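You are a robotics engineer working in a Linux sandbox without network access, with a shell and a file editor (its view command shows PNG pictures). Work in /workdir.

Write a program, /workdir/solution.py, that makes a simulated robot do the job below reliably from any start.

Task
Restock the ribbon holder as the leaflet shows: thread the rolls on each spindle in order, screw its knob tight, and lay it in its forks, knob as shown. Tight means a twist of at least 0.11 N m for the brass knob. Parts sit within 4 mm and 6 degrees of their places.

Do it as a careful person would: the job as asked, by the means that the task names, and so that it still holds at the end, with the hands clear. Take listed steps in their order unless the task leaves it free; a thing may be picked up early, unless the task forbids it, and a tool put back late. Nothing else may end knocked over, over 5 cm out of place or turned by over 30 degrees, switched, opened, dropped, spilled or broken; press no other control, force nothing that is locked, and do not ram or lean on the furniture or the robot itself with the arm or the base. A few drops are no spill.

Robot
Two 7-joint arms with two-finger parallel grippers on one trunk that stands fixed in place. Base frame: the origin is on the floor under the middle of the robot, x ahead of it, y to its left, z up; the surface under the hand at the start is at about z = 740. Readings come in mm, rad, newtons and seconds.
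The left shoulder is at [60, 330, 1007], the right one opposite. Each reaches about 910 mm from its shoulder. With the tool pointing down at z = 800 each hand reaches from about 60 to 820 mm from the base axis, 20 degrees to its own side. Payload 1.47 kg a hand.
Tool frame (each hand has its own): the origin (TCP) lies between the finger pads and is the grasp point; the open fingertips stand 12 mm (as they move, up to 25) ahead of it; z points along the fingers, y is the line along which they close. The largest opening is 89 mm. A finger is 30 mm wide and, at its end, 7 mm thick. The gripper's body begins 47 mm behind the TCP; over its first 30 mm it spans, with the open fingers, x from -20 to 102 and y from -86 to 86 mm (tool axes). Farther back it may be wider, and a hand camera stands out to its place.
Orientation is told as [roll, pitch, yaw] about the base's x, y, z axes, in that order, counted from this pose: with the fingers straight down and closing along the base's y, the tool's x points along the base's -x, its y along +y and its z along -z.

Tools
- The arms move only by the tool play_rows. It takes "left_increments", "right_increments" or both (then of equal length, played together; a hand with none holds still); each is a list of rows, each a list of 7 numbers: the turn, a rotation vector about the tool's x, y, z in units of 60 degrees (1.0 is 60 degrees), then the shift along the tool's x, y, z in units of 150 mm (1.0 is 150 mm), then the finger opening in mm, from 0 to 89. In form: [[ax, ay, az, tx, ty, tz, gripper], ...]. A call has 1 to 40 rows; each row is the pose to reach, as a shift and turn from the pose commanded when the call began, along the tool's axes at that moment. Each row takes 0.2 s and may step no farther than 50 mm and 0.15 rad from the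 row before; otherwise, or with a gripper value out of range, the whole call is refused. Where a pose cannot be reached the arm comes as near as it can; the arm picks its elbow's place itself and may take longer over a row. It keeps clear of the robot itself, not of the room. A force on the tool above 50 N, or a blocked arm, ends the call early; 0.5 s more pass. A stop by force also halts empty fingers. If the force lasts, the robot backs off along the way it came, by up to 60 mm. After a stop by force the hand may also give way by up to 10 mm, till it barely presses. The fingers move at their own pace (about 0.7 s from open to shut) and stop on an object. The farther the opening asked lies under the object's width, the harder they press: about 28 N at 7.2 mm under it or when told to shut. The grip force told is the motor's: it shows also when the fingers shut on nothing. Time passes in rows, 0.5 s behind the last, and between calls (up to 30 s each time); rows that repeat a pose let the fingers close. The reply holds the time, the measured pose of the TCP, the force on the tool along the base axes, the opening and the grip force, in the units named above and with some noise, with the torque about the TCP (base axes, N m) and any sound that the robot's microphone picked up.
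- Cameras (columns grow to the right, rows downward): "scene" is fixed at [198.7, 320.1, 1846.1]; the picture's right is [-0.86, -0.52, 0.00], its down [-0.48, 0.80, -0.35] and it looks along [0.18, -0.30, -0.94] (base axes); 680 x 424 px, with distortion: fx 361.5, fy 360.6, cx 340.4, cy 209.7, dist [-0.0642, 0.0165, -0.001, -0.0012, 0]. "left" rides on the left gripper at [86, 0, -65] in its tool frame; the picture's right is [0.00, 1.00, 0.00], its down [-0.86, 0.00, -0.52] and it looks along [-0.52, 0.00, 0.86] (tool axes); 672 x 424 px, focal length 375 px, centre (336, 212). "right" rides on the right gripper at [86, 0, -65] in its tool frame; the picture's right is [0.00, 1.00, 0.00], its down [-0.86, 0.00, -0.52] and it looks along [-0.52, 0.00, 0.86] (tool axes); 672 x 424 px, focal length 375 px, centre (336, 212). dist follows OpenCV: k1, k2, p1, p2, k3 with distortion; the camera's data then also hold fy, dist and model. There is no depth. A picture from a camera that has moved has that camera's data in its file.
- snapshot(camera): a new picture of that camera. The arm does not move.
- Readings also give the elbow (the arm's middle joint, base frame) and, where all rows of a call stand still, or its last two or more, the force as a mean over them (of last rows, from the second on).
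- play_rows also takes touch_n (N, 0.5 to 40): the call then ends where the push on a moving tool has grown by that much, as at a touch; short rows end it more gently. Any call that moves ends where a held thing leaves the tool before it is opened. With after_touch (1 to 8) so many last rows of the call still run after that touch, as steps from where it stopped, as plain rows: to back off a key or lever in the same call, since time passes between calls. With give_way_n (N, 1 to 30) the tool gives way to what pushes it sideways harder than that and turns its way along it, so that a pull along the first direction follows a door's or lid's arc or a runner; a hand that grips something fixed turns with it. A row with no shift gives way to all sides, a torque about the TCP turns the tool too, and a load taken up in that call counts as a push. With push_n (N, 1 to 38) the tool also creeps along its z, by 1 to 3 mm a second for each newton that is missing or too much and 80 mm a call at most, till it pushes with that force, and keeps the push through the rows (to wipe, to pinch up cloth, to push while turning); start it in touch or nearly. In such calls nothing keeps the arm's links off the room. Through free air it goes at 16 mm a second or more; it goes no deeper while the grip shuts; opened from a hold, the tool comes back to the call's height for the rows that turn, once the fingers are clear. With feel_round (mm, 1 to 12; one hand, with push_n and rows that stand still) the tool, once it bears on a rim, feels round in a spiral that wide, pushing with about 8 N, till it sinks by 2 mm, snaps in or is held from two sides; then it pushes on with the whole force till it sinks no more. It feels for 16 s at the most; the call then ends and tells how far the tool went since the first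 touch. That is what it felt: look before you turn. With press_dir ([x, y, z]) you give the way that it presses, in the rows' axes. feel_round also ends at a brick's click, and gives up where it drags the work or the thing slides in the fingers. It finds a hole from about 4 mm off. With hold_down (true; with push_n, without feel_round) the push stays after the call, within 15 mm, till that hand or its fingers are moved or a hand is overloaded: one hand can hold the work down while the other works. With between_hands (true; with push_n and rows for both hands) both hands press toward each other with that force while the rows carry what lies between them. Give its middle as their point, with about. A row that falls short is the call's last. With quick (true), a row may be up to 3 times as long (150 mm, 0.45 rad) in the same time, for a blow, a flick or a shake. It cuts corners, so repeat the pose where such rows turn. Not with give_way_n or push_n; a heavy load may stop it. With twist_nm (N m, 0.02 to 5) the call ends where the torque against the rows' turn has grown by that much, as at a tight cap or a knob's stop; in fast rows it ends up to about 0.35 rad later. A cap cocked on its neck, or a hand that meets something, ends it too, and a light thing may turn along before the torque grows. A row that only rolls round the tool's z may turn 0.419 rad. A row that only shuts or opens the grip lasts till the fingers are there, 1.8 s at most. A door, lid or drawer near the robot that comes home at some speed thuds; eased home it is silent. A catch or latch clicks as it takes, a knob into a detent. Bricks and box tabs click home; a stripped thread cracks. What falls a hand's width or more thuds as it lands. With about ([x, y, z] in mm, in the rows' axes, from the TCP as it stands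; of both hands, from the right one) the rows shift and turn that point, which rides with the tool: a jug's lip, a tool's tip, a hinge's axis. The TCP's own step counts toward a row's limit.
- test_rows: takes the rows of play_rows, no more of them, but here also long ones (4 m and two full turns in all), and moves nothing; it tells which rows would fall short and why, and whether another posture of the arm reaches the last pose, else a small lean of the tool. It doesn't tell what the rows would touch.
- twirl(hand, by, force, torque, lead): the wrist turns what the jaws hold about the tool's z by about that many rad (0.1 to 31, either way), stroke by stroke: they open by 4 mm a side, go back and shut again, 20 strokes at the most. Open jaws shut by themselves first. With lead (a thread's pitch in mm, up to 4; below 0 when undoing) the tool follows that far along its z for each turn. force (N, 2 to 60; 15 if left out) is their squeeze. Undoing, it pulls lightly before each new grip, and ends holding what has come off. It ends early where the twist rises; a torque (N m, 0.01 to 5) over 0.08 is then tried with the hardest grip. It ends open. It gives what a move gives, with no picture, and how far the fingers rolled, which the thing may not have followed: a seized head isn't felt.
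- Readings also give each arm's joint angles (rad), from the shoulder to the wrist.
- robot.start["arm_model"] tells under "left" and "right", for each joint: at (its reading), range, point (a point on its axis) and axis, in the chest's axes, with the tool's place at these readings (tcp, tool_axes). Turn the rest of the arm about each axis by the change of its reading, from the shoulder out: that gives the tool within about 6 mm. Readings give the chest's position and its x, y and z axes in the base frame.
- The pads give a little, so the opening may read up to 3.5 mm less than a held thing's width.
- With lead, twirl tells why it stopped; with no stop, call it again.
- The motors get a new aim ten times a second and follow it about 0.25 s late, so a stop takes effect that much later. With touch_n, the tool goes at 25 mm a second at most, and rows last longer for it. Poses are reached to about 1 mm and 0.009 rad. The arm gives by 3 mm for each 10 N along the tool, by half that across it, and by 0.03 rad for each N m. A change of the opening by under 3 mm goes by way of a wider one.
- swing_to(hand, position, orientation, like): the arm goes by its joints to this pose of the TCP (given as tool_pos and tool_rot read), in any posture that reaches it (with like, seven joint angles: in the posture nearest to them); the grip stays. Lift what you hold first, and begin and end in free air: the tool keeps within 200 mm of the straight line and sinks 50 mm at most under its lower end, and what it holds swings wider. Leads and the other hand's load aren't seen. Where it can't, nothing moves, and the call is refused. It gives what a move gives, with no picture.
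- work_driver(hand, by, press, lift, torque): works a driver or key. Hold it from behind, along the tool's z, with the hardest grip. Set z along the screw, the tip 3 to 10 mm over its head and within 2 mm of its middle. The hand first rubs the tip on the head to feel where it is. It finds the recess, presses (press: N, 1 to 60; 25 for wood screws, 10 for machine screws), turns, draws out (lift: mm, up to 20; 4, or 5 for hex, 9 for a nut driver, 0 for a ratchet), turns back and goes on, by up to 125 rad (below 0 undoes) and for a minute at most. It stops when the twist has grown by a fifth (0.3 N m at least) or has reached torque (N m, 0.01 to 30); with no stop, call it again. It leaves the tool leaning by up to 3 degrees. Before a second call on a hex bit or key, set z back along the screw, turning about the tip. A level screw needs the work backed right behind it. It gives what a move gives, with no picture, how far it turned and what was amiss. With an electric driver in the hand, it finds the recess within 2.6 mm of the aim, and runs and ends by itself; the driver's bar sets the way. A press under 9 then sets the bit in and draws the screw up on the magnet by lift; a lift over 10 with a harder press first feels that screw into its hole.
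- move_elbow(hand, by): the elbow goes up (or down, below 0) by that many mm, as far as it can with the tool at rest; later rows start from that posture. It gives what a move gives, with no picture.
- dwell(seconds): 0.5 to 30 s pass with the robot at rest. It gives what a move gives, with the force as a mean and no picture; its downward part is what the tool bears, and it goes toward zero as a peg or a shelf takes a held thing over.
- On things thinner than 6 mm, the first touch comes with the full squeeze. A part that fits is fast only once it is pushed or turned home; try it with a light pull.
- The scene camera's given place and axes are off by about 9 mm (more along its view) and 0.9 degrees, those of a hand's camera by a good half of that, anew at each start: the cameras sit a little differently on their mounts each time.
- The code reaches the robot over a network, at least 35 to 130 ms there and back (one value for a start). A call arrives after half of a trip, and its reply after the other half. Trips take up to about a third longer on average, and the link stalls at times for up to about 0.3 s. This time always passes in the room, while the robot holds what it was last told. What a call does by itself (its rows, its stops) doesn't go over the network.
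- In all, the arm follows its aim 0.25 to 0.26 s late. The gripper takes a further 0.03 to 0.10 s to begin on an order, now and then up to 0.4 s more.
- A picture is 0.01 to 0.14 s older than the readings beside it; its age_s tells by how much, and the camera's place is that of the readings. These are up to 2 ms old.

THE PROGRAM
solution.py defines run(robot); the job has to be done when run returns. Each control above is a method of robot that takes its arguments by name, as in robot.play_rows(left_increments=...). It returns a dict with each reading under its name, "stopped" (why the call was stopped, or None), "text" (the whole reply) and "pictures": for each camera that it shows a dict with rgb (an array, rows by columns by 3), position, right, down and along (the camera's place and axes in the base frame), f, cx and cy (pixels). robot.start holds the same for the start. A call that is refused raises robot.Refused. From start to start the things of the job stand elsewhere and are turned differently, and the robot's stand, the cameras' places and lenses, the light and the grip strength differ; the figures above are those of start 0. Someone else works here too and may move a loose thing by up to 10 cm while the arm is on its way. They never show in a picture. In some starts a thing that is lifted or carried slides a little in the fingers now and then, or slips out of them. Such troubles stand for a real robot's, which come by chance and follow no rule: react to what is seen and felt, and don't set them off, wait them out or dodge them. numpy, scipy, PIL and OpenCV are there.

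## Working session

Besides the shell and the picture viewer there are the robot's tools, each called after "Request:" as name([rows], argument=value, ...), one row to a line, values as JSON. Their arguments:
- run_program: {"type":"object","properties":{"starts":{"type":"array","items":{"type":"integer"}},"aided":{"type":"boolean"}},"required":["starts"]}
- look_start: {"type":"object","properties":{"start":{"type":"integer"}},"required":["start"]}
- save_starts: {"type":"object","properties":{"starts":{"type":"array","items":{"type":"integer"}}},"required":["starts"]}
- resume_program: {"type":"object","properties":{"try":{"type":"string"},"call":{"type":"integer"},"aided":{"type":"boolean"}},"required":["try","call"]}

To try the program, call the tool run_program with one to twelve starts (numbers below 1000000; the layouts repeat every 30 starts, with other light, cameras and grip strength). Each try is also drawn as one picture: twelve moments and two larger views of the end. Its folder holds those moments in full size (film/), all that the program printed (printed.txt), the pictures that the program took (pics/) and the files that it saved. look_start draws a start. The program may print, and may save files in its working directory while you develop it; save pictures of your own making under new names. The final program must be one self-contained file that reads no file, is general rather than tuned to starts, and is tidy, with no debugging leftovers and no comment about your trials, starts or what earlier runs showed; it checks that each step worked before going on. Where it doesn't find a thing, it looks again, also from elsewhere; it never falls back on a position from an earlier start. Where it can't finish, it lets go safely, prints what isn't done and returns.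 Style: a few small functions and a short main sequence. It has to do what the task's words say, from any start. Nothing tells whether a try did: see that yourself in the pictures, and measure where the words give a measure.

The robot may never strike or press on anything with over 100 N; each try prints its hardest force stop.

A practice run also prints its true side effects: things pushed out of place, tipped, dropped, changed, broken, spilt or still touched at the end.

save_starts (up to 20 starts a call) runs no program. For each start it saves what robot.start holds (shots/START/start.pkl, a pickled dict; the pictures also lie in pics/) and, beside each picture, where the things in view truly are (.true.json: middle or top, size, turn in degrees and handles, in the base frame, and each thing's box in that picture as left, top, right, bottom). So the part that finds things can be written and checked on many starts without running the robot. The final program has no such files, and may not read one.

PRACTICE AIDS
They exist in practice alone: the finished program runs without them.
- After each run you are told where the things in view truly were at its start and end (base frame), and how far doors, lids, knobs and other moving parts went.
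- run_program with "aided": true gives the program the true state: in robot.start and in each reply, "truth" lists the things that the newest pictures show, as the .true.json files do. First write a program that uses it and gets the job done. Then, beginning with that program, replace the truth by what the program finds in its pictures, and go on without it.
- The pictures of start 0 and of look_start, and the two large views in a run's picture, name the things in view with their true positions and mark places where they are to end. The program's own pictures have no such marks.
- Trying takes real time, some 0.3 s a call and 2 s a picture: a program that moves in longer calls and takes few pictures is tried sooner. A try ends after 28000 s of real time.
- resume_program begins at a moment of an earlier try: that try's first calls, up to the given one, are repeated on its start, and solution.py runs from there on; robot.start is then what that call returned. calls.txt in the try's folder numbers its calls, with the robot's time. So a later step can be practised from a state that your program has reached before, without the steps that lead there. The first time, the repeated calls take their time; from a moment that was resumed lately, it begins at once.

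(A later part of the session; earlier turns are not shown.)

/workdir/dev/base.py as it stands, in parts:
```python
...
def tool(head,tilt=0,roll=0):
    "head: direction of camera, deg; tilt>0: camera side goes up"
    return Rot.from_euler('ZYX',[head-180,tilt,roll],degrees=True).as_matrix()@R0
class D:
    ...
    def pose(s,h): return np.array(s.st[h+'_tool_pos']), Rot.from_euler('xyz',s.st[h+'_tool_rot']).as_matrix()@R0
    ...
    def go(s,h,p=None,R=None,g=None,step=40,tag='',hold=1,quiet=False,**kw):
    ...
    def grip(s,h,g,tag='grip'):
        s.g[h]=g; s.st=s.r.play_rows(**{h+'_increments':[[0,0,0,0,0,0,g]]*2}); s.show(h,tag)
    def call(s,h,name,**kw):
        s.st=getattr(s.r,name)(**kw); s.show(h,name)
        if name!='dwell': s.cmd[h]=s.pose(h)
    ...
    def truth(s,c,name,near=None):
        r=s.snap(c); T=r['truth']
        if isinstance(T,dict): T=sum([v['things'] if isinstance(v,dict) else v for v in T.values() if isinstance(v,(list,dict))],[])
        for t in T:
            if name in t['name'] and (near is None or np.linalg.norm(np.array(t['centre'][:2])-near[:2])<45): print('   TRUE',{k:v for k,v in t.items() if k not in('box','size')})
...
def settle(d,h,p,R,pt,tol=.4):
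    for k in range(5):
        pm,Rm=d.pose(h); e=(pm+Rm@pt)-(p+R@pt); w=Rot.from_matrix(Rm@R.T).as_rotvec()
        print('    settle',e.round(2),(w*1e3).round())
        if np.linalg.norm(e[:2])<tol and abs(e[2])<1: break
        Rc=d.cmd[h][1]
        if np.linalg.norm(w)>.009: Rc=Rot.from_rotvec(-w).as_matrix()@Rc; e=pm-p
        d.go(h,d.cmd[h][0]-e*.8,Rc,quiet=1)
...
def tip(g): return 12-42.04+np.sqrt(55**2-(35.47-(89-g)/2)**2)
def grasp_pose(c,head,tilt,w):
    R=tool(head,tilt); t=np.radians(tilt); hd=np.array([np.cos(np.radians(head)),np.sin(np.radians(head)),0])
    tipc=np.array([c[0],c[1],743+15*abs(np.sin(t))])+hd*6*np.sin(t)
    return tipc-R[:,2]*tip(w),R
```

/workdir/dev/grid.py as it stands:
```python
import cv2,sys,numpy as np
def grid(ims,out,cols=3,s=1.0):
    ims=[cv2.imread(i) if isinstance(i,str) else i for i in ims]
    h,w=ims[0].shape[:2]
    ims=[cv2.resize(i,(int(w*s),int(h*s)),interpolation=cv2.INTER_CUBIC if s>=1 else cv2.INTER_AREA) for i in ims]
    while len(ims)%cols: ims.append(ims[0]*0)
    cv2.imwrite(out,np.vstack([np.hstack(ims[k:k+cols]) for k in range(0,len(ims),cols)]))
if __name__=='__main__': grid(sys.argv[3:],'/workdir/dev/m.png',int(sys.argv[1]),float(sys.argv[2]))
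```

```bash
cd /workdir; R=$(ls -d runs/* | tail -1); head -30 $R/printed.txt | cut -c1-200
```

```text
grip t 77.2 r [568.7, 14.0, 887.9]  F [0.5, 0.3, 0.6] gap 39.7 0.2
   TRUE {'name': 'silver spindle', 'centre': [570.0, 15.0, 835.0], 'yaw': -91.0, 'tilt': 0, 'foot_top_z': [744.0, 927.0]}
-- (475, 154) 0
 t 88.1 l [475.9, 155.0, 765.4] err [0.9 1.  0.1] [-1. -2.  2.] F [0.6, -0.2, 0.9] gap 69.8 0.0
grip t 89.5 l [475.9, 155.0, 765.3]  F [-0.3, -0.1, 0.7] gap 51.8 19.9
hover t 94.3 l [572.6, 16.7, 957.2] err [ 1.3  1.2 -0.1] [ 3.  1. -0.] F [-0.2, 0.0, -0.4] gap 51.8 19.9
thread t 97.8 l [570.5, 14.8, 897.1] err [-0.8 -0.7 -0.2] [ 2. -0. -0.] F [0.5, -0.5, -0.1] gap 51.8 19.6
grip t 98.9 l [570.5, 14.9, 897.2]  F [0.0, -1.0, -0.1] gap 65.6 0.1
    > heard: thud
-- (492, 336) 35
 t 106.6 l [482.8, 336.0, 770.4] err [0.1 0.  0.5] [-4.  2.  1.] F [0.6, 0.7, 0.4] gap 69.6 0.0
grip t 108.3 l [482.7, 336.1, 770.3]  F [0.0, 0.4, 0.9] gap 51.4 19.6
hover t 114.0 l [562.1, 19.6, 963.2] err [-0.3  0.   0.9] [2. 1. 3.] F [-0.8, -0.6, 0.3] gap 51.4 20.0
thread t 119.7 l [561.8, 18.7, 842.5] err [-0.6 -0.9  0.2] [2. 1. 3.] F [0.2, 1.1, 0.5] gap 51.4 19.7
grip t 120.9 l [561.8, 18.7, 842.6]  F [1.3, 0.4, 0.4] gap 66.0 0.1
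-- (598, 321) 35
 t 128.6 l [589.1, 320.1, 769.2] err [ 0.4 -0.9 -0.7] [-2. -1.  2.] F [-0.5, 1.0, 0.1] gap 70.2 0.1
grip t 130.3 l [588.9, 320.1, 769.1]  F [0.2, 0.2, 0.5] gap 52.1 20.5
hover t 136.0 l [562.5, 17.7, 960.2] err [ 0.4 -0.9 -0.9] [-1.  0. -1.] F [0.3, -0.5, -0.8] gap 52.1 19.8
thread t 141.7 l [562.6, 18.0, 840.3] err [ 0.5 -0.6 -0.8] [-1.  0. -1.] F [-1.4, 0.6, -0.4] gap 52.1 19.7
grip t 142.9 l [562.6, 18.0, 840.4]  F [-0.2, 0.4, 0.3] gap 65.6 0.1
-- (480, 245) 20
 t 150.1 l [475.3, 244.0, 768.7] err [ 0.9 -1.  -0.4] [-2. -2.  3.] F [-0.9, -0.6, -0.5] gap 69.4 0.0
grip t 151.5 l [475.4, 244.0, 768.7]  F [-0.8, 0.1, 2.3] gap 52.0 19.8
hover t 158.2 l [565.7, 15.2, 960.4] err [-0.2 -1.  -0.3] [-2.  1.  1.] F [-0.1, 0.0, -0.9] gap 52.0 20.4
thread t 161.9 l [566.5, 15.8, 891.0] err [ 0.6 -0.4  0.3] [-2.  1.  1.] F [-0.2, -0.2, 0.1] gap 52.0 20.1
grip t 163.1 l [566.6, 15.8, 891.0]  F [-0.3, 0.3, 0.0] gap 65.8 0.1
-- (701, 338) 30
 t 170.8 l [692.3, 337.0, 770.3] err [-0.6 -1.   0.5] [-2. -1. -3.] F [-0.4, 0.3, -0.1] gap 69.9 0.0
grip t 172.4 l [692.2, 337.0, 770.2]  F [0.1, -0.1, -0.1] gap 0.0 12.2
```

```bash
cd /workdir; R=$(ls -d runs/* | tail -1); sed -n 31,44p $R/printed.txt | cut -c1-200;  python3 dev/grid.py 3 1 $(ls $R/pics/*left.png | tail -n 6)
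```

```text
hover t 178.1 l [560.7, 16.4, 963.1] err [-1.6 -1.9  0.9] [ 1.  1. -3.] F [-0.8, 0.1, -0.9] gap 0.0 12.4
thread t 179.7 l [562.4, 17.6, 951.9] err [ 0.1 -0.7 64.7] [-4. -4. -1.] F [0.0, 0.3, 0.9] gap 0.0 12.0
    > stopped in row 5 (left hand): the force on the tool changed by as much as was asked; the commanded pose now li
grip t 181.3 l [561.3, 17.6, 951.2]  F [0.4, 0.4, -0.1] gap 65.7 0.1
-- (649, 224) 10
 t 188.0 l [645.3, 225.4, 767.6] err [-0.9  1.4  0.1] [7. 5. 3.] F [0.5, 0.7, -0.3] gap 69.6 0.1
grip t 189.4 l [645.3, 225.5, 767.9]  F [0.7, -0.3, 0.2] gap 51.9 19.8
hover t 194.5 l [566.6, 18.3, 960.5] err [-1.4  0.3  0.6] [8. 5. 1.] F [1.0, 0.0, -0.4] gap 51.9 19.4
thread t 197.7 l [567.6, 18.4, 905.0] err [-0.4  0.4  0.1] [8. 5. 1.] F [-0.1, 0.6, -1.2] gap 51.9 20.1
grip t 198.9 l [567.0, 19.4, 905.0]  F [0.2, -0.2, 0.3] gap 65.7 0.1
-- (735, 439) 30
 t 207.2 l [724.5, 439.7, 770.1] err [-2.4  0.7  0.3] [4. 2. 2.] F [-0.5, 0.2, 0.0] gap 69.3 0.0
grip t 208.9 l [724.5, 439.7, 770.2]  F [-0.2, -0.1, 0.4] gap 51.5 19.7
hover t 215.2 l [561.7, 20.8, 962.5] err [-0.1 -0.1  0.3] [0. 4. 5.] F [-0.6, -0.2, -0.7] gap 51.5 20.3
```

View /workdir/dev/m.png

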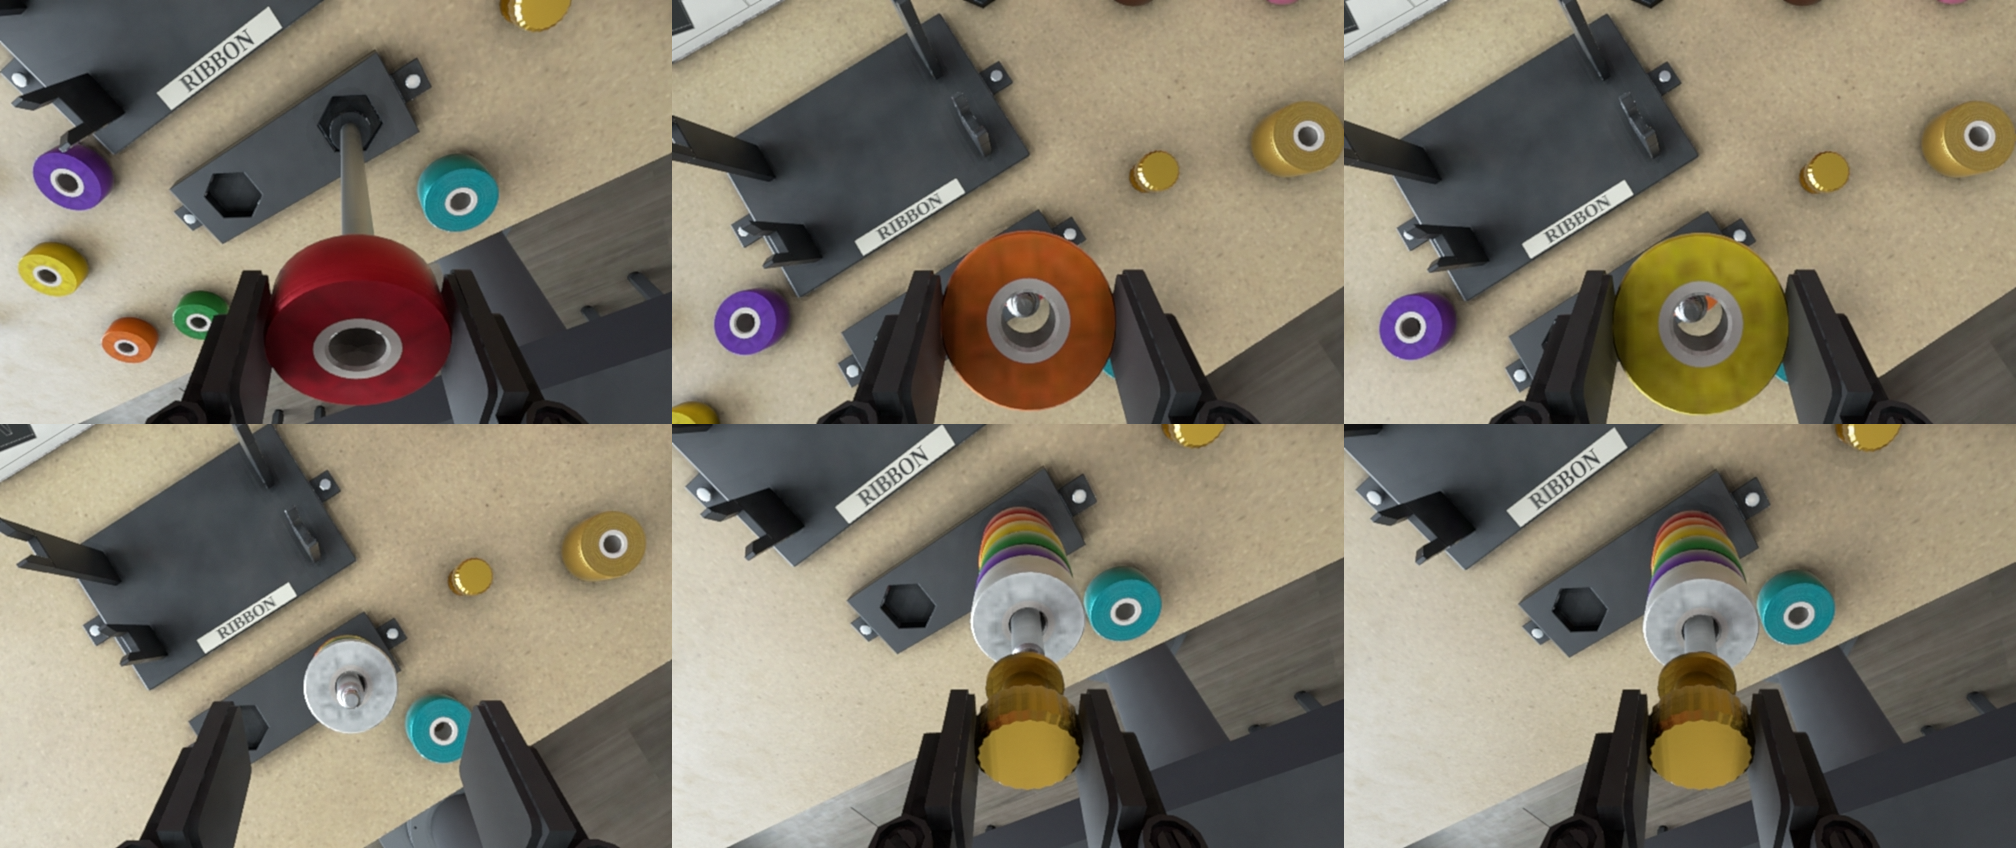

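```bash
cd /workdir; tail -14 runs/011_start3/calls.txt | tr '\n' ';'; cat > dev/t8.py <<'E'
def run(robot):
    d=D(robot); t0=time.time()
    h='left'; S=np.array([570,15,927])
    for c,head,tilt,depth in [((672,421),0,30,20)]:
        p,R=grasp_pose(c,head,tilt,52)
        d.go(h,[p[0],p[1],1000],R,g=70,quiet=1); d.go(h,p+30*Z,quiet=1); d.go(h,p,step=10); d.grip(h,0)
        pm,Rm=d.pose(h); pt=Rm.T@([*c,750]-pm)
        d.go(h,[p[0],p[1],980],quiet=1)
        R=tool(-32,tilt); d.go(h,S+40*Z-R@pt,R,quiet=1); d.go(h,S+15*Z-R@pt,R,tag='hover')
        d.go(h,S-depth*Z-R@pt,R,step=5,touch_n=4,tag='thread')
        d.grip(h,66); d.go(h,S+50*Z-R@pt,quiet=1)
    c=(588,480); R=tool(0,0); p=np.array([*c,758+tip(32)])
    d.go(h,[p[0],p[1],1000],R,g=50,quiet=1); d.go(h,p+30*Z,quiet=1); d.go(h,p,step=10); d.grip(h,0)
    pm,Rm=d.pose(h); pt=Rm.T@([*c,740]-pm); pt[1]=0
    d.go(h,[p[0],p[1],1000],quiet=1)
    R=tool(-32,0); d.go(h,S+20*Z-R@pt,R,quiet=1); d.go(h,S+3*Z-R@pt,R,tag='hover'); settle(d,h,S+3*Z-R@pt,R,pt,.6); d.truth(h,'knob',S)
    d.go(h,d.cmd[h][0]-13*Z,step=1.5,touch_n=3,tag='on'); d.truth(h,'knob',S)
    for k in range(3):
        d.call(h,'twirl',hand=h,by=20,lead=1.0,torque=.16); d.truth(h,'knob',S)
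    print('real',time.time()-t0)
E
cat dev/base.py dev/t8.py > solution.py
```

```text
121 217.8 s play_rows;122 219.0 s play_rows;123 220.3 s play_rows;124 220.4 s snapshot;125 223.6 s play_rows;126 225.3 s play_rows;127 226.9 s play_rows;128 228.3 s play_rows;129 230.3 s play_rows;130 233.7 s play_rows;131 234.6 s play_rows;132 234.7 s snapshot;133 236.3 s play_rows;134 236.4 s snapshot;
```

Request:
resume_program(try="011_start3", call=123, aided=true)

```text
start 3: the program ran to its end; ended at 292 s after 28 calls; force stops 3, the hardest at 68 N; side effects: none; picture: runs/012_start3/film.png
truly, at the start (base frame, mm): silver spindle middle [801.0, -91.0, 831.0], turned 124.0 degrees; narrow ribbon roll middle [475.0, 154.0, 750.0], turned -78.0 degrees; narrow ribbon roll middle [492.0, 336.0, 750.0], turned -84.0 degrees; narrow ribbon roll middle [598.0, 321.0, 750.0], turned 102.0 degrees; narrow ribbon roll middle [480.0, 245.0, 750.0], turned -103.0 degrees; narrow ribbon roll middle [701.0, 338.0, 750.0], turned 60.0 degrees; narrow ribbon roll middle [649.0, 224.0, 750.0], turned -75.0 degrees; narrow ribbon roll middle [735.0, 439.0, 750.0], turned -84.0 degrees; silver spindle middle [439.0, -226.0, 831.0], turned -82.0 degrees; wide ribbon roll middle [665.0, -322.0, 754.0], turned -150.0 degrees; wide ribbon roll middle [476.0, -27.0, 754.0], turned 39.0 degrees; wide ribbon roll middle [524.0, -373.0, 754.0], turned -81.0 degrees; wide ribbon roll middle [537.0, -236.0, 754.0], turned 5.0 degrees; wide ribbon roll middle [734.0, -210.0, 754.0], turned 146.0 degrees; brass knob middle [588.0, 480.0, 756.0], turned -16.0 degrees; brass knob middle [577.0, -119.0, 756.0], turned -174.0 degrees
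truly, at the end (base frame, mm): silver spindle middle [801.0, -91.0, 831.0], turned 124.0 degrees; narrow ribbon roll middle [563.0, 77.0, 781.0], turned 172.0 degrees; narrow ribbon roll middle [565.0, 96.0, 781.0], turned 172.0 degrees; narrow ribbon roll middle [569.0, 115.0, 778.0], turned -8.0 degrees; narrow ribbon roll middle [572.0, 135.0, 778.0], turned 172.0 degrees; narrow ribbon roll middle [573.0, 155.0, 781.0], turned -8.0 degrees; narrow ribbon roll middle [715.0, 292.0, 750.0], turned 5.0 degrees; narrow ribbon roll middle [735.0, 439.0, 750.0], turned -84.0 degrees; silver spindle middle [570.0, 130.0, 779.0], turned 172.0 degrees; wide ribbon roll middle [665.0, -322.0, 754.0], turned -150.0 degrees; wide ribbon roll middle [476.0, -27.0, 754.0], turned 39.0 degrees; wide ribbon roll middle [524.0, -373.0, 754.0], turned -81.0 degrees; wide ribbon roll middle [537.0, -236.0, 754.0], turned 5.0 degrees; wide ribbon roll middle [734.0, -210.0, 754.0], turned 146.0 degrees; brass knob middle [567.0, 8.0, 760.0], turned 123.0 degrees; brass knob middle [577.0, -119.0, 756.0], turned -174.0 degrees
69.4 0.0
    > stops so far: 3, the hardest at 68 N
grip t 237.0 l [664.1, 421.0, 769.4]  F [-0.3, -0.9, -0.8] gap 0.0 15.4
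    > stops so far: 3, the hardest at 68 N
hover t 243.3 l [562.4, 19.8, 959.2] err [-1.   0.6 -2.2] [3. 2. 1.] F [0.1, -0.7, 0.0] gap 0.0 15.3
    > stops so far: 3, the hardest at 68 N
thread t 245.7 l [562.9, 19.4, 924.1] err [-0.5  0.2 -2.3] [3. 2. 3.] F [0.3, 0.0, -0.8] gap 0.0 15.6
    > stops so far: 3, the hardest at 68 N
grip t 247.3 l [562.9, 19.4, 924.3]  F [-0.5, 0.8, -0.6] gap 66.4 0.1
    > stops so far: 3, the hardest at 68 N
 t 255.0 l [587.8, 481.2, 781.2] err [-0.2  1.2 -1.3] [ 3. -4. -3.] F [-0.1, -0.8, -0.1] gap 50.2 0.2
    > stops so far: 3, the hardest at 68 N
grip t 256.2 l [587.9, 481.1, 781.3]  F [-0.5, -0.2, 0.3] gap 31.6 20.3
    > stops so far: 3, the hardest at 68 N
hover t 262.6 l [570.2, 17.1, 970.6] err [ 0.1  2.1 -0.7] [-1.  3. -3.] F [-0.7, -0.7, -1.3] gap 31.6 20.0
    > stops so far: 3, the hardest at 68 N
    settle [ 0.03  2.11 -0.7 ] [-1.  3. -3.]
    settle [ 0.83  0.21 -1.  ] [-1.  3. -3.]
    settle [-0.47  0.01  0.  ] [-1.  3. -3.]
   TRUE {'name': 'brass knob', 'centre': [570.0, 15.0, 947.0], 'yaw': -47.0, 'tilt': 0, 'foot_top_z': [930.0, 963.0]}
on t 267.3 l [568.6, 13.2, 957.6] err [-0.8  0.1 -2.1] [-1.  3. -3.] F [-1.0, 0.4, -1.1] gap 31.6 20.0
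    > stops so far: 3, the hardest at 68 N
   TRUE {'name': 'brass knob', 'centre': [569.0, 13.0, 933.0], 'yaw': -47.0, 'tilt': 0, 'foot_top_z': [916.0, 950.0]}
twirl t 287.4 l [568.8, 14.2, 953.0]  F [-0.2, 0.3, 0.7] gap 0.0 16.5
    > heard: thud
    > stops so far: 3, the hardest at 68 N
    > fingers rolled: 2.793
    > strokes: 2
    > stopped: the grip shut on nothing
   TRUE {'name': 'brass knob', 'centre': [567.0, 8.0, 760.0], 'yaw': 123.0, 'tilt': 0, 'foot_top_z': [744.0, 777.0]}
twirl t 289.6 l [568.8, 14.2, 953.0]  F [0.0, 0.7, 1.1] gap 0.0 16.6
    > stops so far: 3, the hardest at 68 N
    > fingers rolled: 0.0
    > strokes: 0
    > stopped: the jaws are shut, and hold nothing
   TRUE {'name': 'brass knob', 'centre': [567.0, 8.0, 760.0], 'yaw': 123.0, 'tilt': 0, 'foot_top_z': [744.0, 777.0]}
twirl t 291.8 l [568.8, 14.2, 953.0]  F [0.1, -0.3, -0.4] gap 0.0 16.1
    > stops so far: 3, the hardest at 68 N
    > fingers rolled: 0.0
    > strokes: 0
    > stopped: the jaws are shut, and hold nothing
   TRUE {'name': 'brass knob', 'centre': [567.0, 8.0, 760.0], 'yaw': 123.0, 'tilt': 0, 'foot_top_z': [744.0, 777.0]}
real 67.96305394172668
```

```bash
cd /workdir; R=$(ls -d runs/* | tail -1); head -12 $R/printed.txt | cut -c1-200; tail -16 $R/calls.txt | tr '\n' ';'
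```

```text
 t 235.2 l [664.6, 421.5, 769.3] err [ 0.7  0.5 -0.5] [ 6. -2. -2.] F [-1.0, 0.6, -0.9] gap 69.4 0.0
    > stops so far: 3, the hardest at 68 N
grip t 237.0 l [664.1, 421.0, 769.4]  F [-0.3, -0.9, -0.8] gap 0.0 15.4
    > stops so far: 3, the hardest at 68 N
hover t 243.3 l [562.4, 19.8, 959.2] err [-1.   0.6 -2.2] [3. 2. 1.] F [0.1, -0.7, 0.0] gap 0.0 15.3
    > stops so far: 3, the hardest at 68 N
thread t 245.7 l [562.9, 19.4, 924.1] err [-0.5  0.2 -2.3] [3. 2. 3.] F [0.3, 0.0, -0.8] gap 0.0 15.6
    > stops so far: 3, the hardest at 68 N
grip t 247.3 l [562.9, 19.4, 924.3]  F [-0.5, 0.8, -0.6] gap 66.4 0.1
    > stops so far: 3, the hardest at 68 N
 t 255.0 l [587.8, 481.2, 781.2] err [-0.2  1.2 -1.3] [ 3. -4. -3.] F [-0.1, -0.8, -0.1] gap 50.2 0.2
    > stops so far: 3, the hardest at 68 N
136 255.0 s play_rows;137 256.2 s play_rows;138 258.3 s play_rows;139 261.6 s play_rows;140 262.6 s play_rows;141 263.6 s play_rows;142 264.6 s play_rows;143 264.7 s snapshot;144 267.3 s play_rows;145 267.5 s snapshot;146 287.4 s twirl;147 287.5 s snapshot;148 289.6 s twirl;149 289.7 s snapshot;150 291.8 s twirl;151 291.9 s snapshot;
```

```bash
cd /workdir && ls && ls dev runs && cat dev/base.py && cat dev/t8.py
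```

```text
dev
pics
runs
shots
solution.py
start0
dev:
a1.py
base.py
cal1.py
cal3.pkl
geo.py
grid.py
kin.py
m.png
m1.png
m2.png
m2.py
m3.py
mont.py
t1.py
t2.py
t3.py
t4.py
t5.py
t6.py
t7.py
t8.py
z.png

runs:
002_start1
004_start3
005_start3
006_start3
007_start3
008_start3
009_start3
010_start3
011_start3
012_start3
import numpy as np, pickle, time
from scipy.spatial.transform import Rotation as Rot
R0=np.diag([-1.,1,-1]); Z=np.array([0,0,1.])
def tool(head,tilt=0,roll=0):
    "head: direction of camera, deg; tilt>0: camera side goes up"
    return Rot.from_euler('ZYX',[head-180,tilt,roll],degrees=True).as_matrix()@R0
class D:
    def __init__(s,robot):
        s.r=robot; s.st=robot.start; s.g={h:s.st[h+'_finger_gap'] if s.st[h+'_finger_force']<3 else 0 for h in ('left','right')}; s.shots=[]
        s.g={h:min(89,v) for h,v in s.g.items()}; s.cmd={h:s.pose(h) for h in s.g}; s.log=[]
    def pose(s,h): return np.array(s.st[h+'_tool_pos']), Rot.from_euler('xyz',s.st[h+'_tool_rot']).as_matrix()@R0
    def show(s,h,tag='',tgt=None):
        st=s.st; p,R=s.pose(h); e=''
        if tgt: e=f'err {(p-tgt[0]).round(1)} {(Rot.from_matrix(R@tgt[1].T).as_rotvec()*1000).round(0)}'
        print(tag,'t',st['t'],h[0],st[h+'_tool_pos'],e,'F',st[h+'_force'],'gap',st[h+'_finger_gap'],st[h+'_finger_force'])
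        for l in st['text'].split('\n'):
            if not l.startswith(('t:','left_','right_','chest','left joints','right joints')): print("    >",l[:110] if l.startswith("stopped") else l[:400])
    def go(s,h,p=None,R=None,g=None,step=40,tag='',hold=1,quiet=False,**kw):
        p0,Ra=s.cmd[h]
        if p is None: p=p0.copy()
        if R is None: R=Ra
        p=np.array(p,float)
        if g is not None: s.g[h]=g
        d=Ra.T@(p-p0); w=Rot.from_matrix(Ra.T@R).as_rotvec()
        n=min(int(max(np.linalg.norm(d)/step,np.linalg.norm(w)/.13))+1,40-hold)
        rows=[[*(w*k/n/np.radians(60)),*(d*k/n/150),s.g[h]] for k in range(1,n+1)]
        s.st=s.r.play_rows(**{h+'_increments':rows+[rows[-1]]*hold},**kw)
        s.cmd[h]=s.pose(h) if s.st['stopped'] or 'push_n' in kw else (p,R)
        s.log.append((h,p,R,s.pose(h),s.st[h+'_joint angles'])); pickle.dump(s.log,open('log.pkl','wb'))
        if not quiet or s.st['stopped']: s.show(h,tag,(p,R))
        return s.st
    def grip(s,h,g,tag='grip'):
        s.g[h]=g; s.st=s.r.play_rows(**{h+'_increments':[[0,0,0,0,0,0,g]]*2}); s.show(h,tag)
    def call(s,h,name,**kw):
        s.st=getattr(s.r,name)(**kw); s.show(h,name)
        if name!='dwell': s.cmd[h]=s.pose(h)
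    def snap(s,c):
        r=s.r.snapshot(camera=c); s.shots.append(dict(cam=c,pic=r['pictures'][c],st={k:v for k,v in s.st.items() if k not in('pictures','truth')},truth=r.get('truth')))
        pickle.dump(s.shots,open('shots.pkl','wb')); return r
    def truth(s,c,name,near=None):
        r=s.snap(c); T=r['truth']
        if isinstance(T,dict): T=sum([v['things'] if isinstance(v,dict) else v for v in T.values() if isinstance(v,(list,dict))],[])
        for t in T:
            if name in t['name'] and (near is None or np.linalg.norm(np.array(t['centre'][:2])-near[:2])<45): print('   TRUE',{k:v for k,v in t.items() if k not in('box','size')})
def rows_of(cmd,poses,g):
    p0,Ra=cmd
    return [[*(Rot.from_matrix(Ra.T@R).as_rotvec()/np.radians(60)),*(Ra.T@(p-p0)/150),g] for p,R in poses]
def rz(a): return Rot.from_euler('z',a,degrees=True).as_matrix()
def settle(d,h,p,R,pt,tol=.4):
    for k in range(5):
        pm,Rm=d.pose(h); e=(pm+Rm@pt)-(p+R@pt); w=Rot.from_matrix(Rm@R.T).as_rotvec()
        print('    settle',e.round(2),(w*1e3).round())
        if np.linalg.norm(e[:2])<tol and abs(e[2])<1: break
        Rc=d.cmd[h][1]
        if np.linalg.norm(w)>.009: Rc=Rot.from_rotvec(-w).as_matrix()@Rc; e=pm-p
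        d.go(h,d.cmd[h][0]-e*.8,Rc,quiet=1)
def spiral(d,h,push,rad,n=30):
    p,R=d.cmd[h]; k=np.arange(1,n+1); r=rad*np.minimum(k/(n*.7),1); r[-3:]*=[.6,.3,0]; a=k*2*np.pi/8
    poses=[(p+[r[i]*np.cos(a[i]),r[i]*np.sin(a[i]),0],rz(r[i]*np.sin(a[i]*.37))@R) for i in range(n)]
    d.st=d.r.play_rows(**{h+'_increments':rows_of(d.cmd[h],poses,d.g[h])},push_n=push,press_dir=(R.T@-Z).tolist()); d.show(h,'spiral'); d.cmd[h]=d.pose(h)
def play(d,h,poses,tag='',**kw):
    d.st=d.r.play_rows(**{h+'_increments':rows_of(d.cmd[h],poses,d.g[h])},**kw); d.show(h,tag,poses[-1]); d.cmd[h]=d.pose(h) if d.st['stopped'] else poses[-1]
def seat(d,h,S,R,pt,al=8):
    "S rim centre"
    us=[np.array([np.cos(a),np.sin(a),0]) for a in np.radians(np.arange(30,390,60))]
    u=max(us,key=lambda u:u@R[:,1]); ax=np.cross(Z,u)
    def at(off,z,a):
        Q=Rot.from_rotvec(ax*np.radians(a)).as_matrix()
        return S+u*(20+off)+Z*z-Q@(u*20+R@pt),Q@R
    d.go(h,*at(-2.5,10,al),quiet=1); d.go(h,*at(-2.5,2,al),quiet=1)
    d.go(h,*at(-2.5,-6,al),step=1.5,touch_n=2,tag='touch')
    pm,Rm=d.pose(h); z=(pm+Rm@(pt+R.T@u*20))[2]-S[2]; print('   edge depth',z)
    play(d,h,[at(o,z,al) for o in (-1,.5,2)]+[at(2,z,a) for a in np.linspace(al,0,7)]+[at(2,z-1.5,0),at(0,z-2,0)],'right up')
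    d.go(h,*at(0,-15,0),step=2,touch_n=4,tag='down')
def tip(g): return 12-42.04+np.sqrt(55**2-(35.47-(89-g)/2)**2)
def grasp_pose(c,head,tilt,w):
    R=tool(head,tilt); t=np.radians(tilt); hd=np.array([np.cos(np.radians(head)),np.sin(np.radians(head)),0])
    tipc=np.array([c[0],c[1],743+15*abs(np.sin(t))])+hd*6*np.sin(t)
    return tipc-R[:,2]*tip(w),R
def run(robot):
    d=D(robot); t0=time.time()
    h='left'; S=np.array([570,15,927])
    for c,head,tilt,depth in [((672,421),0,30,20)]:
        p,R=grasp_pose(c,head,tilt,52)
        d.go(h,[p[0],p[1],1000],R,g=70,quiet=1); d.go(h,p+30*Z,quiet=1); d.go(h,p,step=10); d.grip(h,0)
        pm,Rm=d.pose(h); pt=Rm.T@([*c,750]-pm)
        d.go(h,[p[0],p[1],980],quiet=1)
        R=tool(-32,tilt); d.go(h,S+40*Z-R@pt,R,quiet=1); d.go(h,S+15*Z-R@pt,R,tag='hover')
        d.go(h,S-depth*Z-R@pt,R,step=5,touch_n=4,tag='thread')
        d.grip(h,66); d.go(h,S+50*Z-R@pt,quiet=1)
    c=(588,480); R=tool(0,0); p=np.array([*c,758+tip(32)])
    d.go(h,[p[0],p[1],1000],R,g=50,quiet=1); d.go(h,p+30*Z,quiet=1); d.go(h,p,step=10); d.grip(h,0)
    pm,Rm=d.pose(h); pt=Rm.T@([*c,740]-pm); pt[1]=0
    d.go(h,[p[0],p[1],1000],quiet=1)
    R=tool(-32,0); d.go(h,S+20*Z-R@pt,R,quiet=1); d.go(h,S+3*Z-R@pt,R,tag='hover'); settle(d,h,S+3*Z-R@pt,R,pt,.6); d.truth(h,'knob',S)
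    d.go(h,d.cmd[h][0]-13*Z,step=1.5,touch_n=3,tag='on'); d.truth(h,'knob',S)
    for k in range(3):
        d.call(h,'twirl',hand=h,by=20,lead=1.0,torque=.16); d.truth(h,'knob',S)
    print('real',time.time()-t0)
```

```bash
cd /workdir && cat dev/geo.py dev/kin.py dev/mont.py dev/grid.py dev/cal1.py; ls runs/012_start3; cat runs/012_start3/calls.txt | tail -40
```

```text
import numpy as np,cv2,json,glob,pickle
from scipy.spatial.transform import Rotation as Rot
from scipy.optimize import least_squares
from scipy.ndimage import map_coordinates
def loadpic(f):
    j=json.load(open(f[:-4]+'.json')); j['rgb']=cv2.imread(f)[:,:,::-1]; return j
class Cam:
    def __init__(s,p,x=np.zeros(6)):
        R=np.array([p['right'],p['down'],p['along']]).T; u,_,v=np.linalg.svd(R); R=u@v
        s.p=np.array(p['position'])+R@x[:3]; s.R=R@Rot.from_rotvec(x[3:]).as_matrix(); s.f=p['f']; s.c=np.array([p['cx'],p['cy']])-.5; s.im=p['rgb']
    def proj(s,P):
        q=(np.asarray(P,float)-s.p)@s.R; return q[...,:2]/q[...,2:]*s.f+s.c
    def ray(s,uv):
        d=(np.asarray(uv,float)-s.c)/s.f; return np.concatenate([d,np.ones(d.shape[:-1]+(1,))],-1)@s.R.T
    def hit(s,uv,z,ax=2):
        d=s.ray(uv); return s.p+d*((z-s.p[ax])/d[...,ax])[...,None]
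    def samp(s,P):
        uv=s.proj(P).astype(np.float32); return cv2.remap(s.im,uv[...,0],uv[...,1],cv2.INTER_CUBIC)
    def rect(s,o,a,b,ra,rb,k=4,gridmm=10):
        A=np.arange(ra[0],ra[1],1/k);B=np.arange(rb[1],rb[0],-1/k)
        P=np.array(o)+A[None,:,None]*np.array(a)+B[:,None,None]*np.array(b)
        im=np.ascontiguousarray(s.samp(P)[:,:,::-1])
        if gridmm:
            im=(255*(im/255)**.7).astype(np.uint8); ov=im.copy()
            for v in np.arange(np.ceil(ra[0]/gridmm)*gridmm,ra[1],gridmm):
                x=int(round((v-ra[0])*k)); cv2.line(ov,(x,0),(x,9999),(0,255,0)); cv2.putText(im,str(int(v)),(x+1,10),0,.35,(0,0,255)); cv2.putText(ov,str(int(v)),(x+1,10),0,.35,(0,0,255))
            for v in np.arange(np.ceil(rb[0]/gridmm)*gridmm,rb[1],gridmm):
                y=int(round((rb[1]-v)*k)); cv2.line(ov,(0,y),(9999,y),(0,255,0)); cv2.putText(im,str(int(v)),(0,y-1),0,.35,(0,0,255)); cv2.putText(ov,str(int(v)),(0,y-1),0,.35,(0,0,255))
            im=cv2.addWeighted(im,.75,ov,.25,0)
        return im
def ringfit(cam,c,r=12.0):
    c=np.array(c,float); th=np.linspace(0,2*np.pi,48,endpoint=False); U=np.c_[np.cos(th),np.sin(th),0*th]
    best=None
    rr=np.array([r-6,r-2,r+2.5])
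    g=np.arange(-12,12.1,1.); C=c+np.stack(np.meshgrid(g,g,[0]),-1).reshape(-1,3)
    S=[cam.samp(C[:,None]+U[None]*q).min(-1).astype(float).mean(1) for q in rr]
    c=C[np.argmax(2*S[1]-S[0]-S[2])]
    for it in range(3):
        rs=np.arange(r-2,r+2.5,.1); I=cam.samp(c+U[:,None]*rs[None,:,None]).min(-1).astype(float)
        I=cv2.GaussianBlur(I,(0,1),4); G=-np.gradient(I,axis=1); e=rs[G.argmax(1)]
        x=least_squares(lambda x:x[0]*U[:,0]+x[1]*U[:,1]+x[2]-e,[0,0,r],loss='soft_l1',f_scale=.2)
        c[:2]+=x.x[:2]
    return c,x.x[2],np.std(x.fun),G.max(1).mean()
import numpy as np,pickle
from scipy.spatial.transform import Rotation as Rot
def fk(m,q):
    R=np.eye(3);t=np.zeros(3);ax=[];pt=[]
    for a,p,dq in zip(m['axis'],m['point'],np.array(q)-m['at']):
        a=np.array(a)/np.linalg.norm(a);p=np.array(p); ax.append(R@a);pt.append(R@p+t)
        Q=Rot.from_rotvec(a*dq).as_matrix(); t=t+R@(p-Q@p); R=R@Q
    return R@m['tcp']+t+[0,0,1007],R@np.array(m['tool_axes']).T,np.array(ax),np.array(pt)+[0,0,1007]
import pickle,cv2,numpy as np,sys
def load(i): return pickle.load(open(f'/workdir/shots/{i}/start.pkl','rb'))
if __name__=='__main__':
    cam=sys.argv[1]; ids=[int(a) for a in sys.argv[3:]]
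    ims=[load(i)['pictures'][cam]['rgb'][:,:,::-1].copy() for i in ids]
    for i,im in zip(ids,ims): cv2.putText(im,str(i),(5,25),0,0.9,(0,255,255),2)
    while len(ims)%3: ims.append(ims[0]*0)
    cv2.imwrite(sys.argv[2],np.vstack([np.hstack(ims[k:k+3]) for k in range(0,len(ims),3)]))
import cv2,sys,numpy as np
def grid(ims,out,cols=3,s=1.0):
    ims=[cv2.imread(i) if isinstance(i,str) else i for i in ims]
    h,w=ims[0].shape[:2]
    ims=[cv2.resize(i,(int(w*s),int(h*s)),interpolation=cv2.INTER_CUBIC if s>=1 else cv2.INTER_AREA) for i in ims]
    while len(ims)%cols: ims.append(ims[0]*0)
    cv2.imwrite(out,np.vstack([np.hstack(ims[k:k+cols]) for k in range(0,len(ims),cols)]))
if __name__=='__main__': grid(sys.argv[3:],'/workdir/dev/m.png',int(sys.argv[1]),float(sys.argv[2]))
from geo import *
th=json.load(open('/workdir/shots/3/pics/000_scene.true.json'))['things']
rolls=[np.array([*t['centre'][:2],t['foot_top_z'][1]]) for t in th if 'roll' in t['name']]
X={}
for h in ['left','right']:
    fs=sorted(glob.glob(f'/workdir/runs/00[45]_start3/pics/*{h}.png')); obs=[]
    for f in fs:
        p=loadpic(f); cam=Cam(p)
        for i,r in enumerate(rolls):
            uv=cam.proj(r)
            if (r-cam.p)@cam.R[:,2]>0 and 25<uv[0]<645 and 25<uv[1]<290 and (cam.p[2]-r[2])/np.linalg.norm(cam.p-r)>.45:
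                c,rad,sd,g=ringfit(cam,r)
                if sd<.5 and g>1.5: obs.append((p,i,cam.proj(c),rad,r[2]))
    def res(x): return np.concatenate([Cam(p,x[:6]).proj(rolls[i]+[*x[6+2*i:8+2*i],0])-uv for p,i,uv,_,_ in obs]+[x[6:]*.5])
    s=least_squares(res,np.zeros(6+2*len(rolls)),loss='soft_l1',f_scale=.3,x_scale=[1,1,1,.003,.003,.003]+[1]*2*len(rolls))
    print(h,len(obs),s.x[:3].round(2),np.degrees(s.x[3:6]).round(2),np.median(abs(s.fun)),abs(s.fun).max(),s.x[6:].round(1),[(o[4],round(o[3],1)) for o in obs][:12]); X[h]=s.x[:6]
pickle.dump(X,open('/workdir/dev/cal3.pkl','wb'))
P='/workdir/runs/005_start3/pics/'
c=lambda n:Cam(loadpic(P+n+'_right.png'),X['right'])
a=[c('025').rect([439,-226,0],[1,0,0],[0,0,1],(-30,30),(730,930),5),c('027').rect([439,-226,0],[1,0,0],[0,0,1],(-30,30),(730,930),5),
   c('012').rect([449.5,249.6,999.1],[1,0,0],[0,0,1],(-100,100),(-30,220),4),c('010').rect([449.5,249.6,999.1],[1,0,0],[0,0,1],(-120,80),(-30,220),4)]
cv2.imwrite('/workdir/dev/m.png',np.hstack(a))
calls.txt
film
film.png
log.pkl
pics
printed.txt
shots.pkl
solution.py
112 202.8 s play_rows
113 204.1 s play_rows
114 207.5 s play_rows
115 209.2 s play_rows
116 211.3 s play_rows
117 217.1 s play_rows
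118 218.2 s play_rows
119 219.2 s play_rows
120 220.7 s play_rows
121 221.6 s play_rows
122 227.9 s play_rows
123 229.1 s play_rows
124 231.7 s play_rows
125 233.7 s play_rows
126 235.2 s play_rows
127 237.0 s play_rows
128 239.2 s play_rows
129 242.3 s play_rows
130 243.3 s play_rows
131 245.7 s play_rows
132 247.3 s play_rows
133 248.4 s play_rows
134 251.6 s play_rows
135 253.4 s play_rows
136 255.0 s play_rows
137 256.2 s play_rows
138 258.3 s play_rows
139 261.6 s play_rows
140 262.6 s play_rows
141 263.6 s play_rows
142 264.6 s play_rows
143 264.7 s snapshot
144 267.3 s play_rows
145 267.5 s snapshot
146 287.4 s twirl
147 287.5 s snapshot
148 289.6 s twirl
149 289.7 s snapshot
150 291.8 s twirl
151 291.9 s snapshot
```

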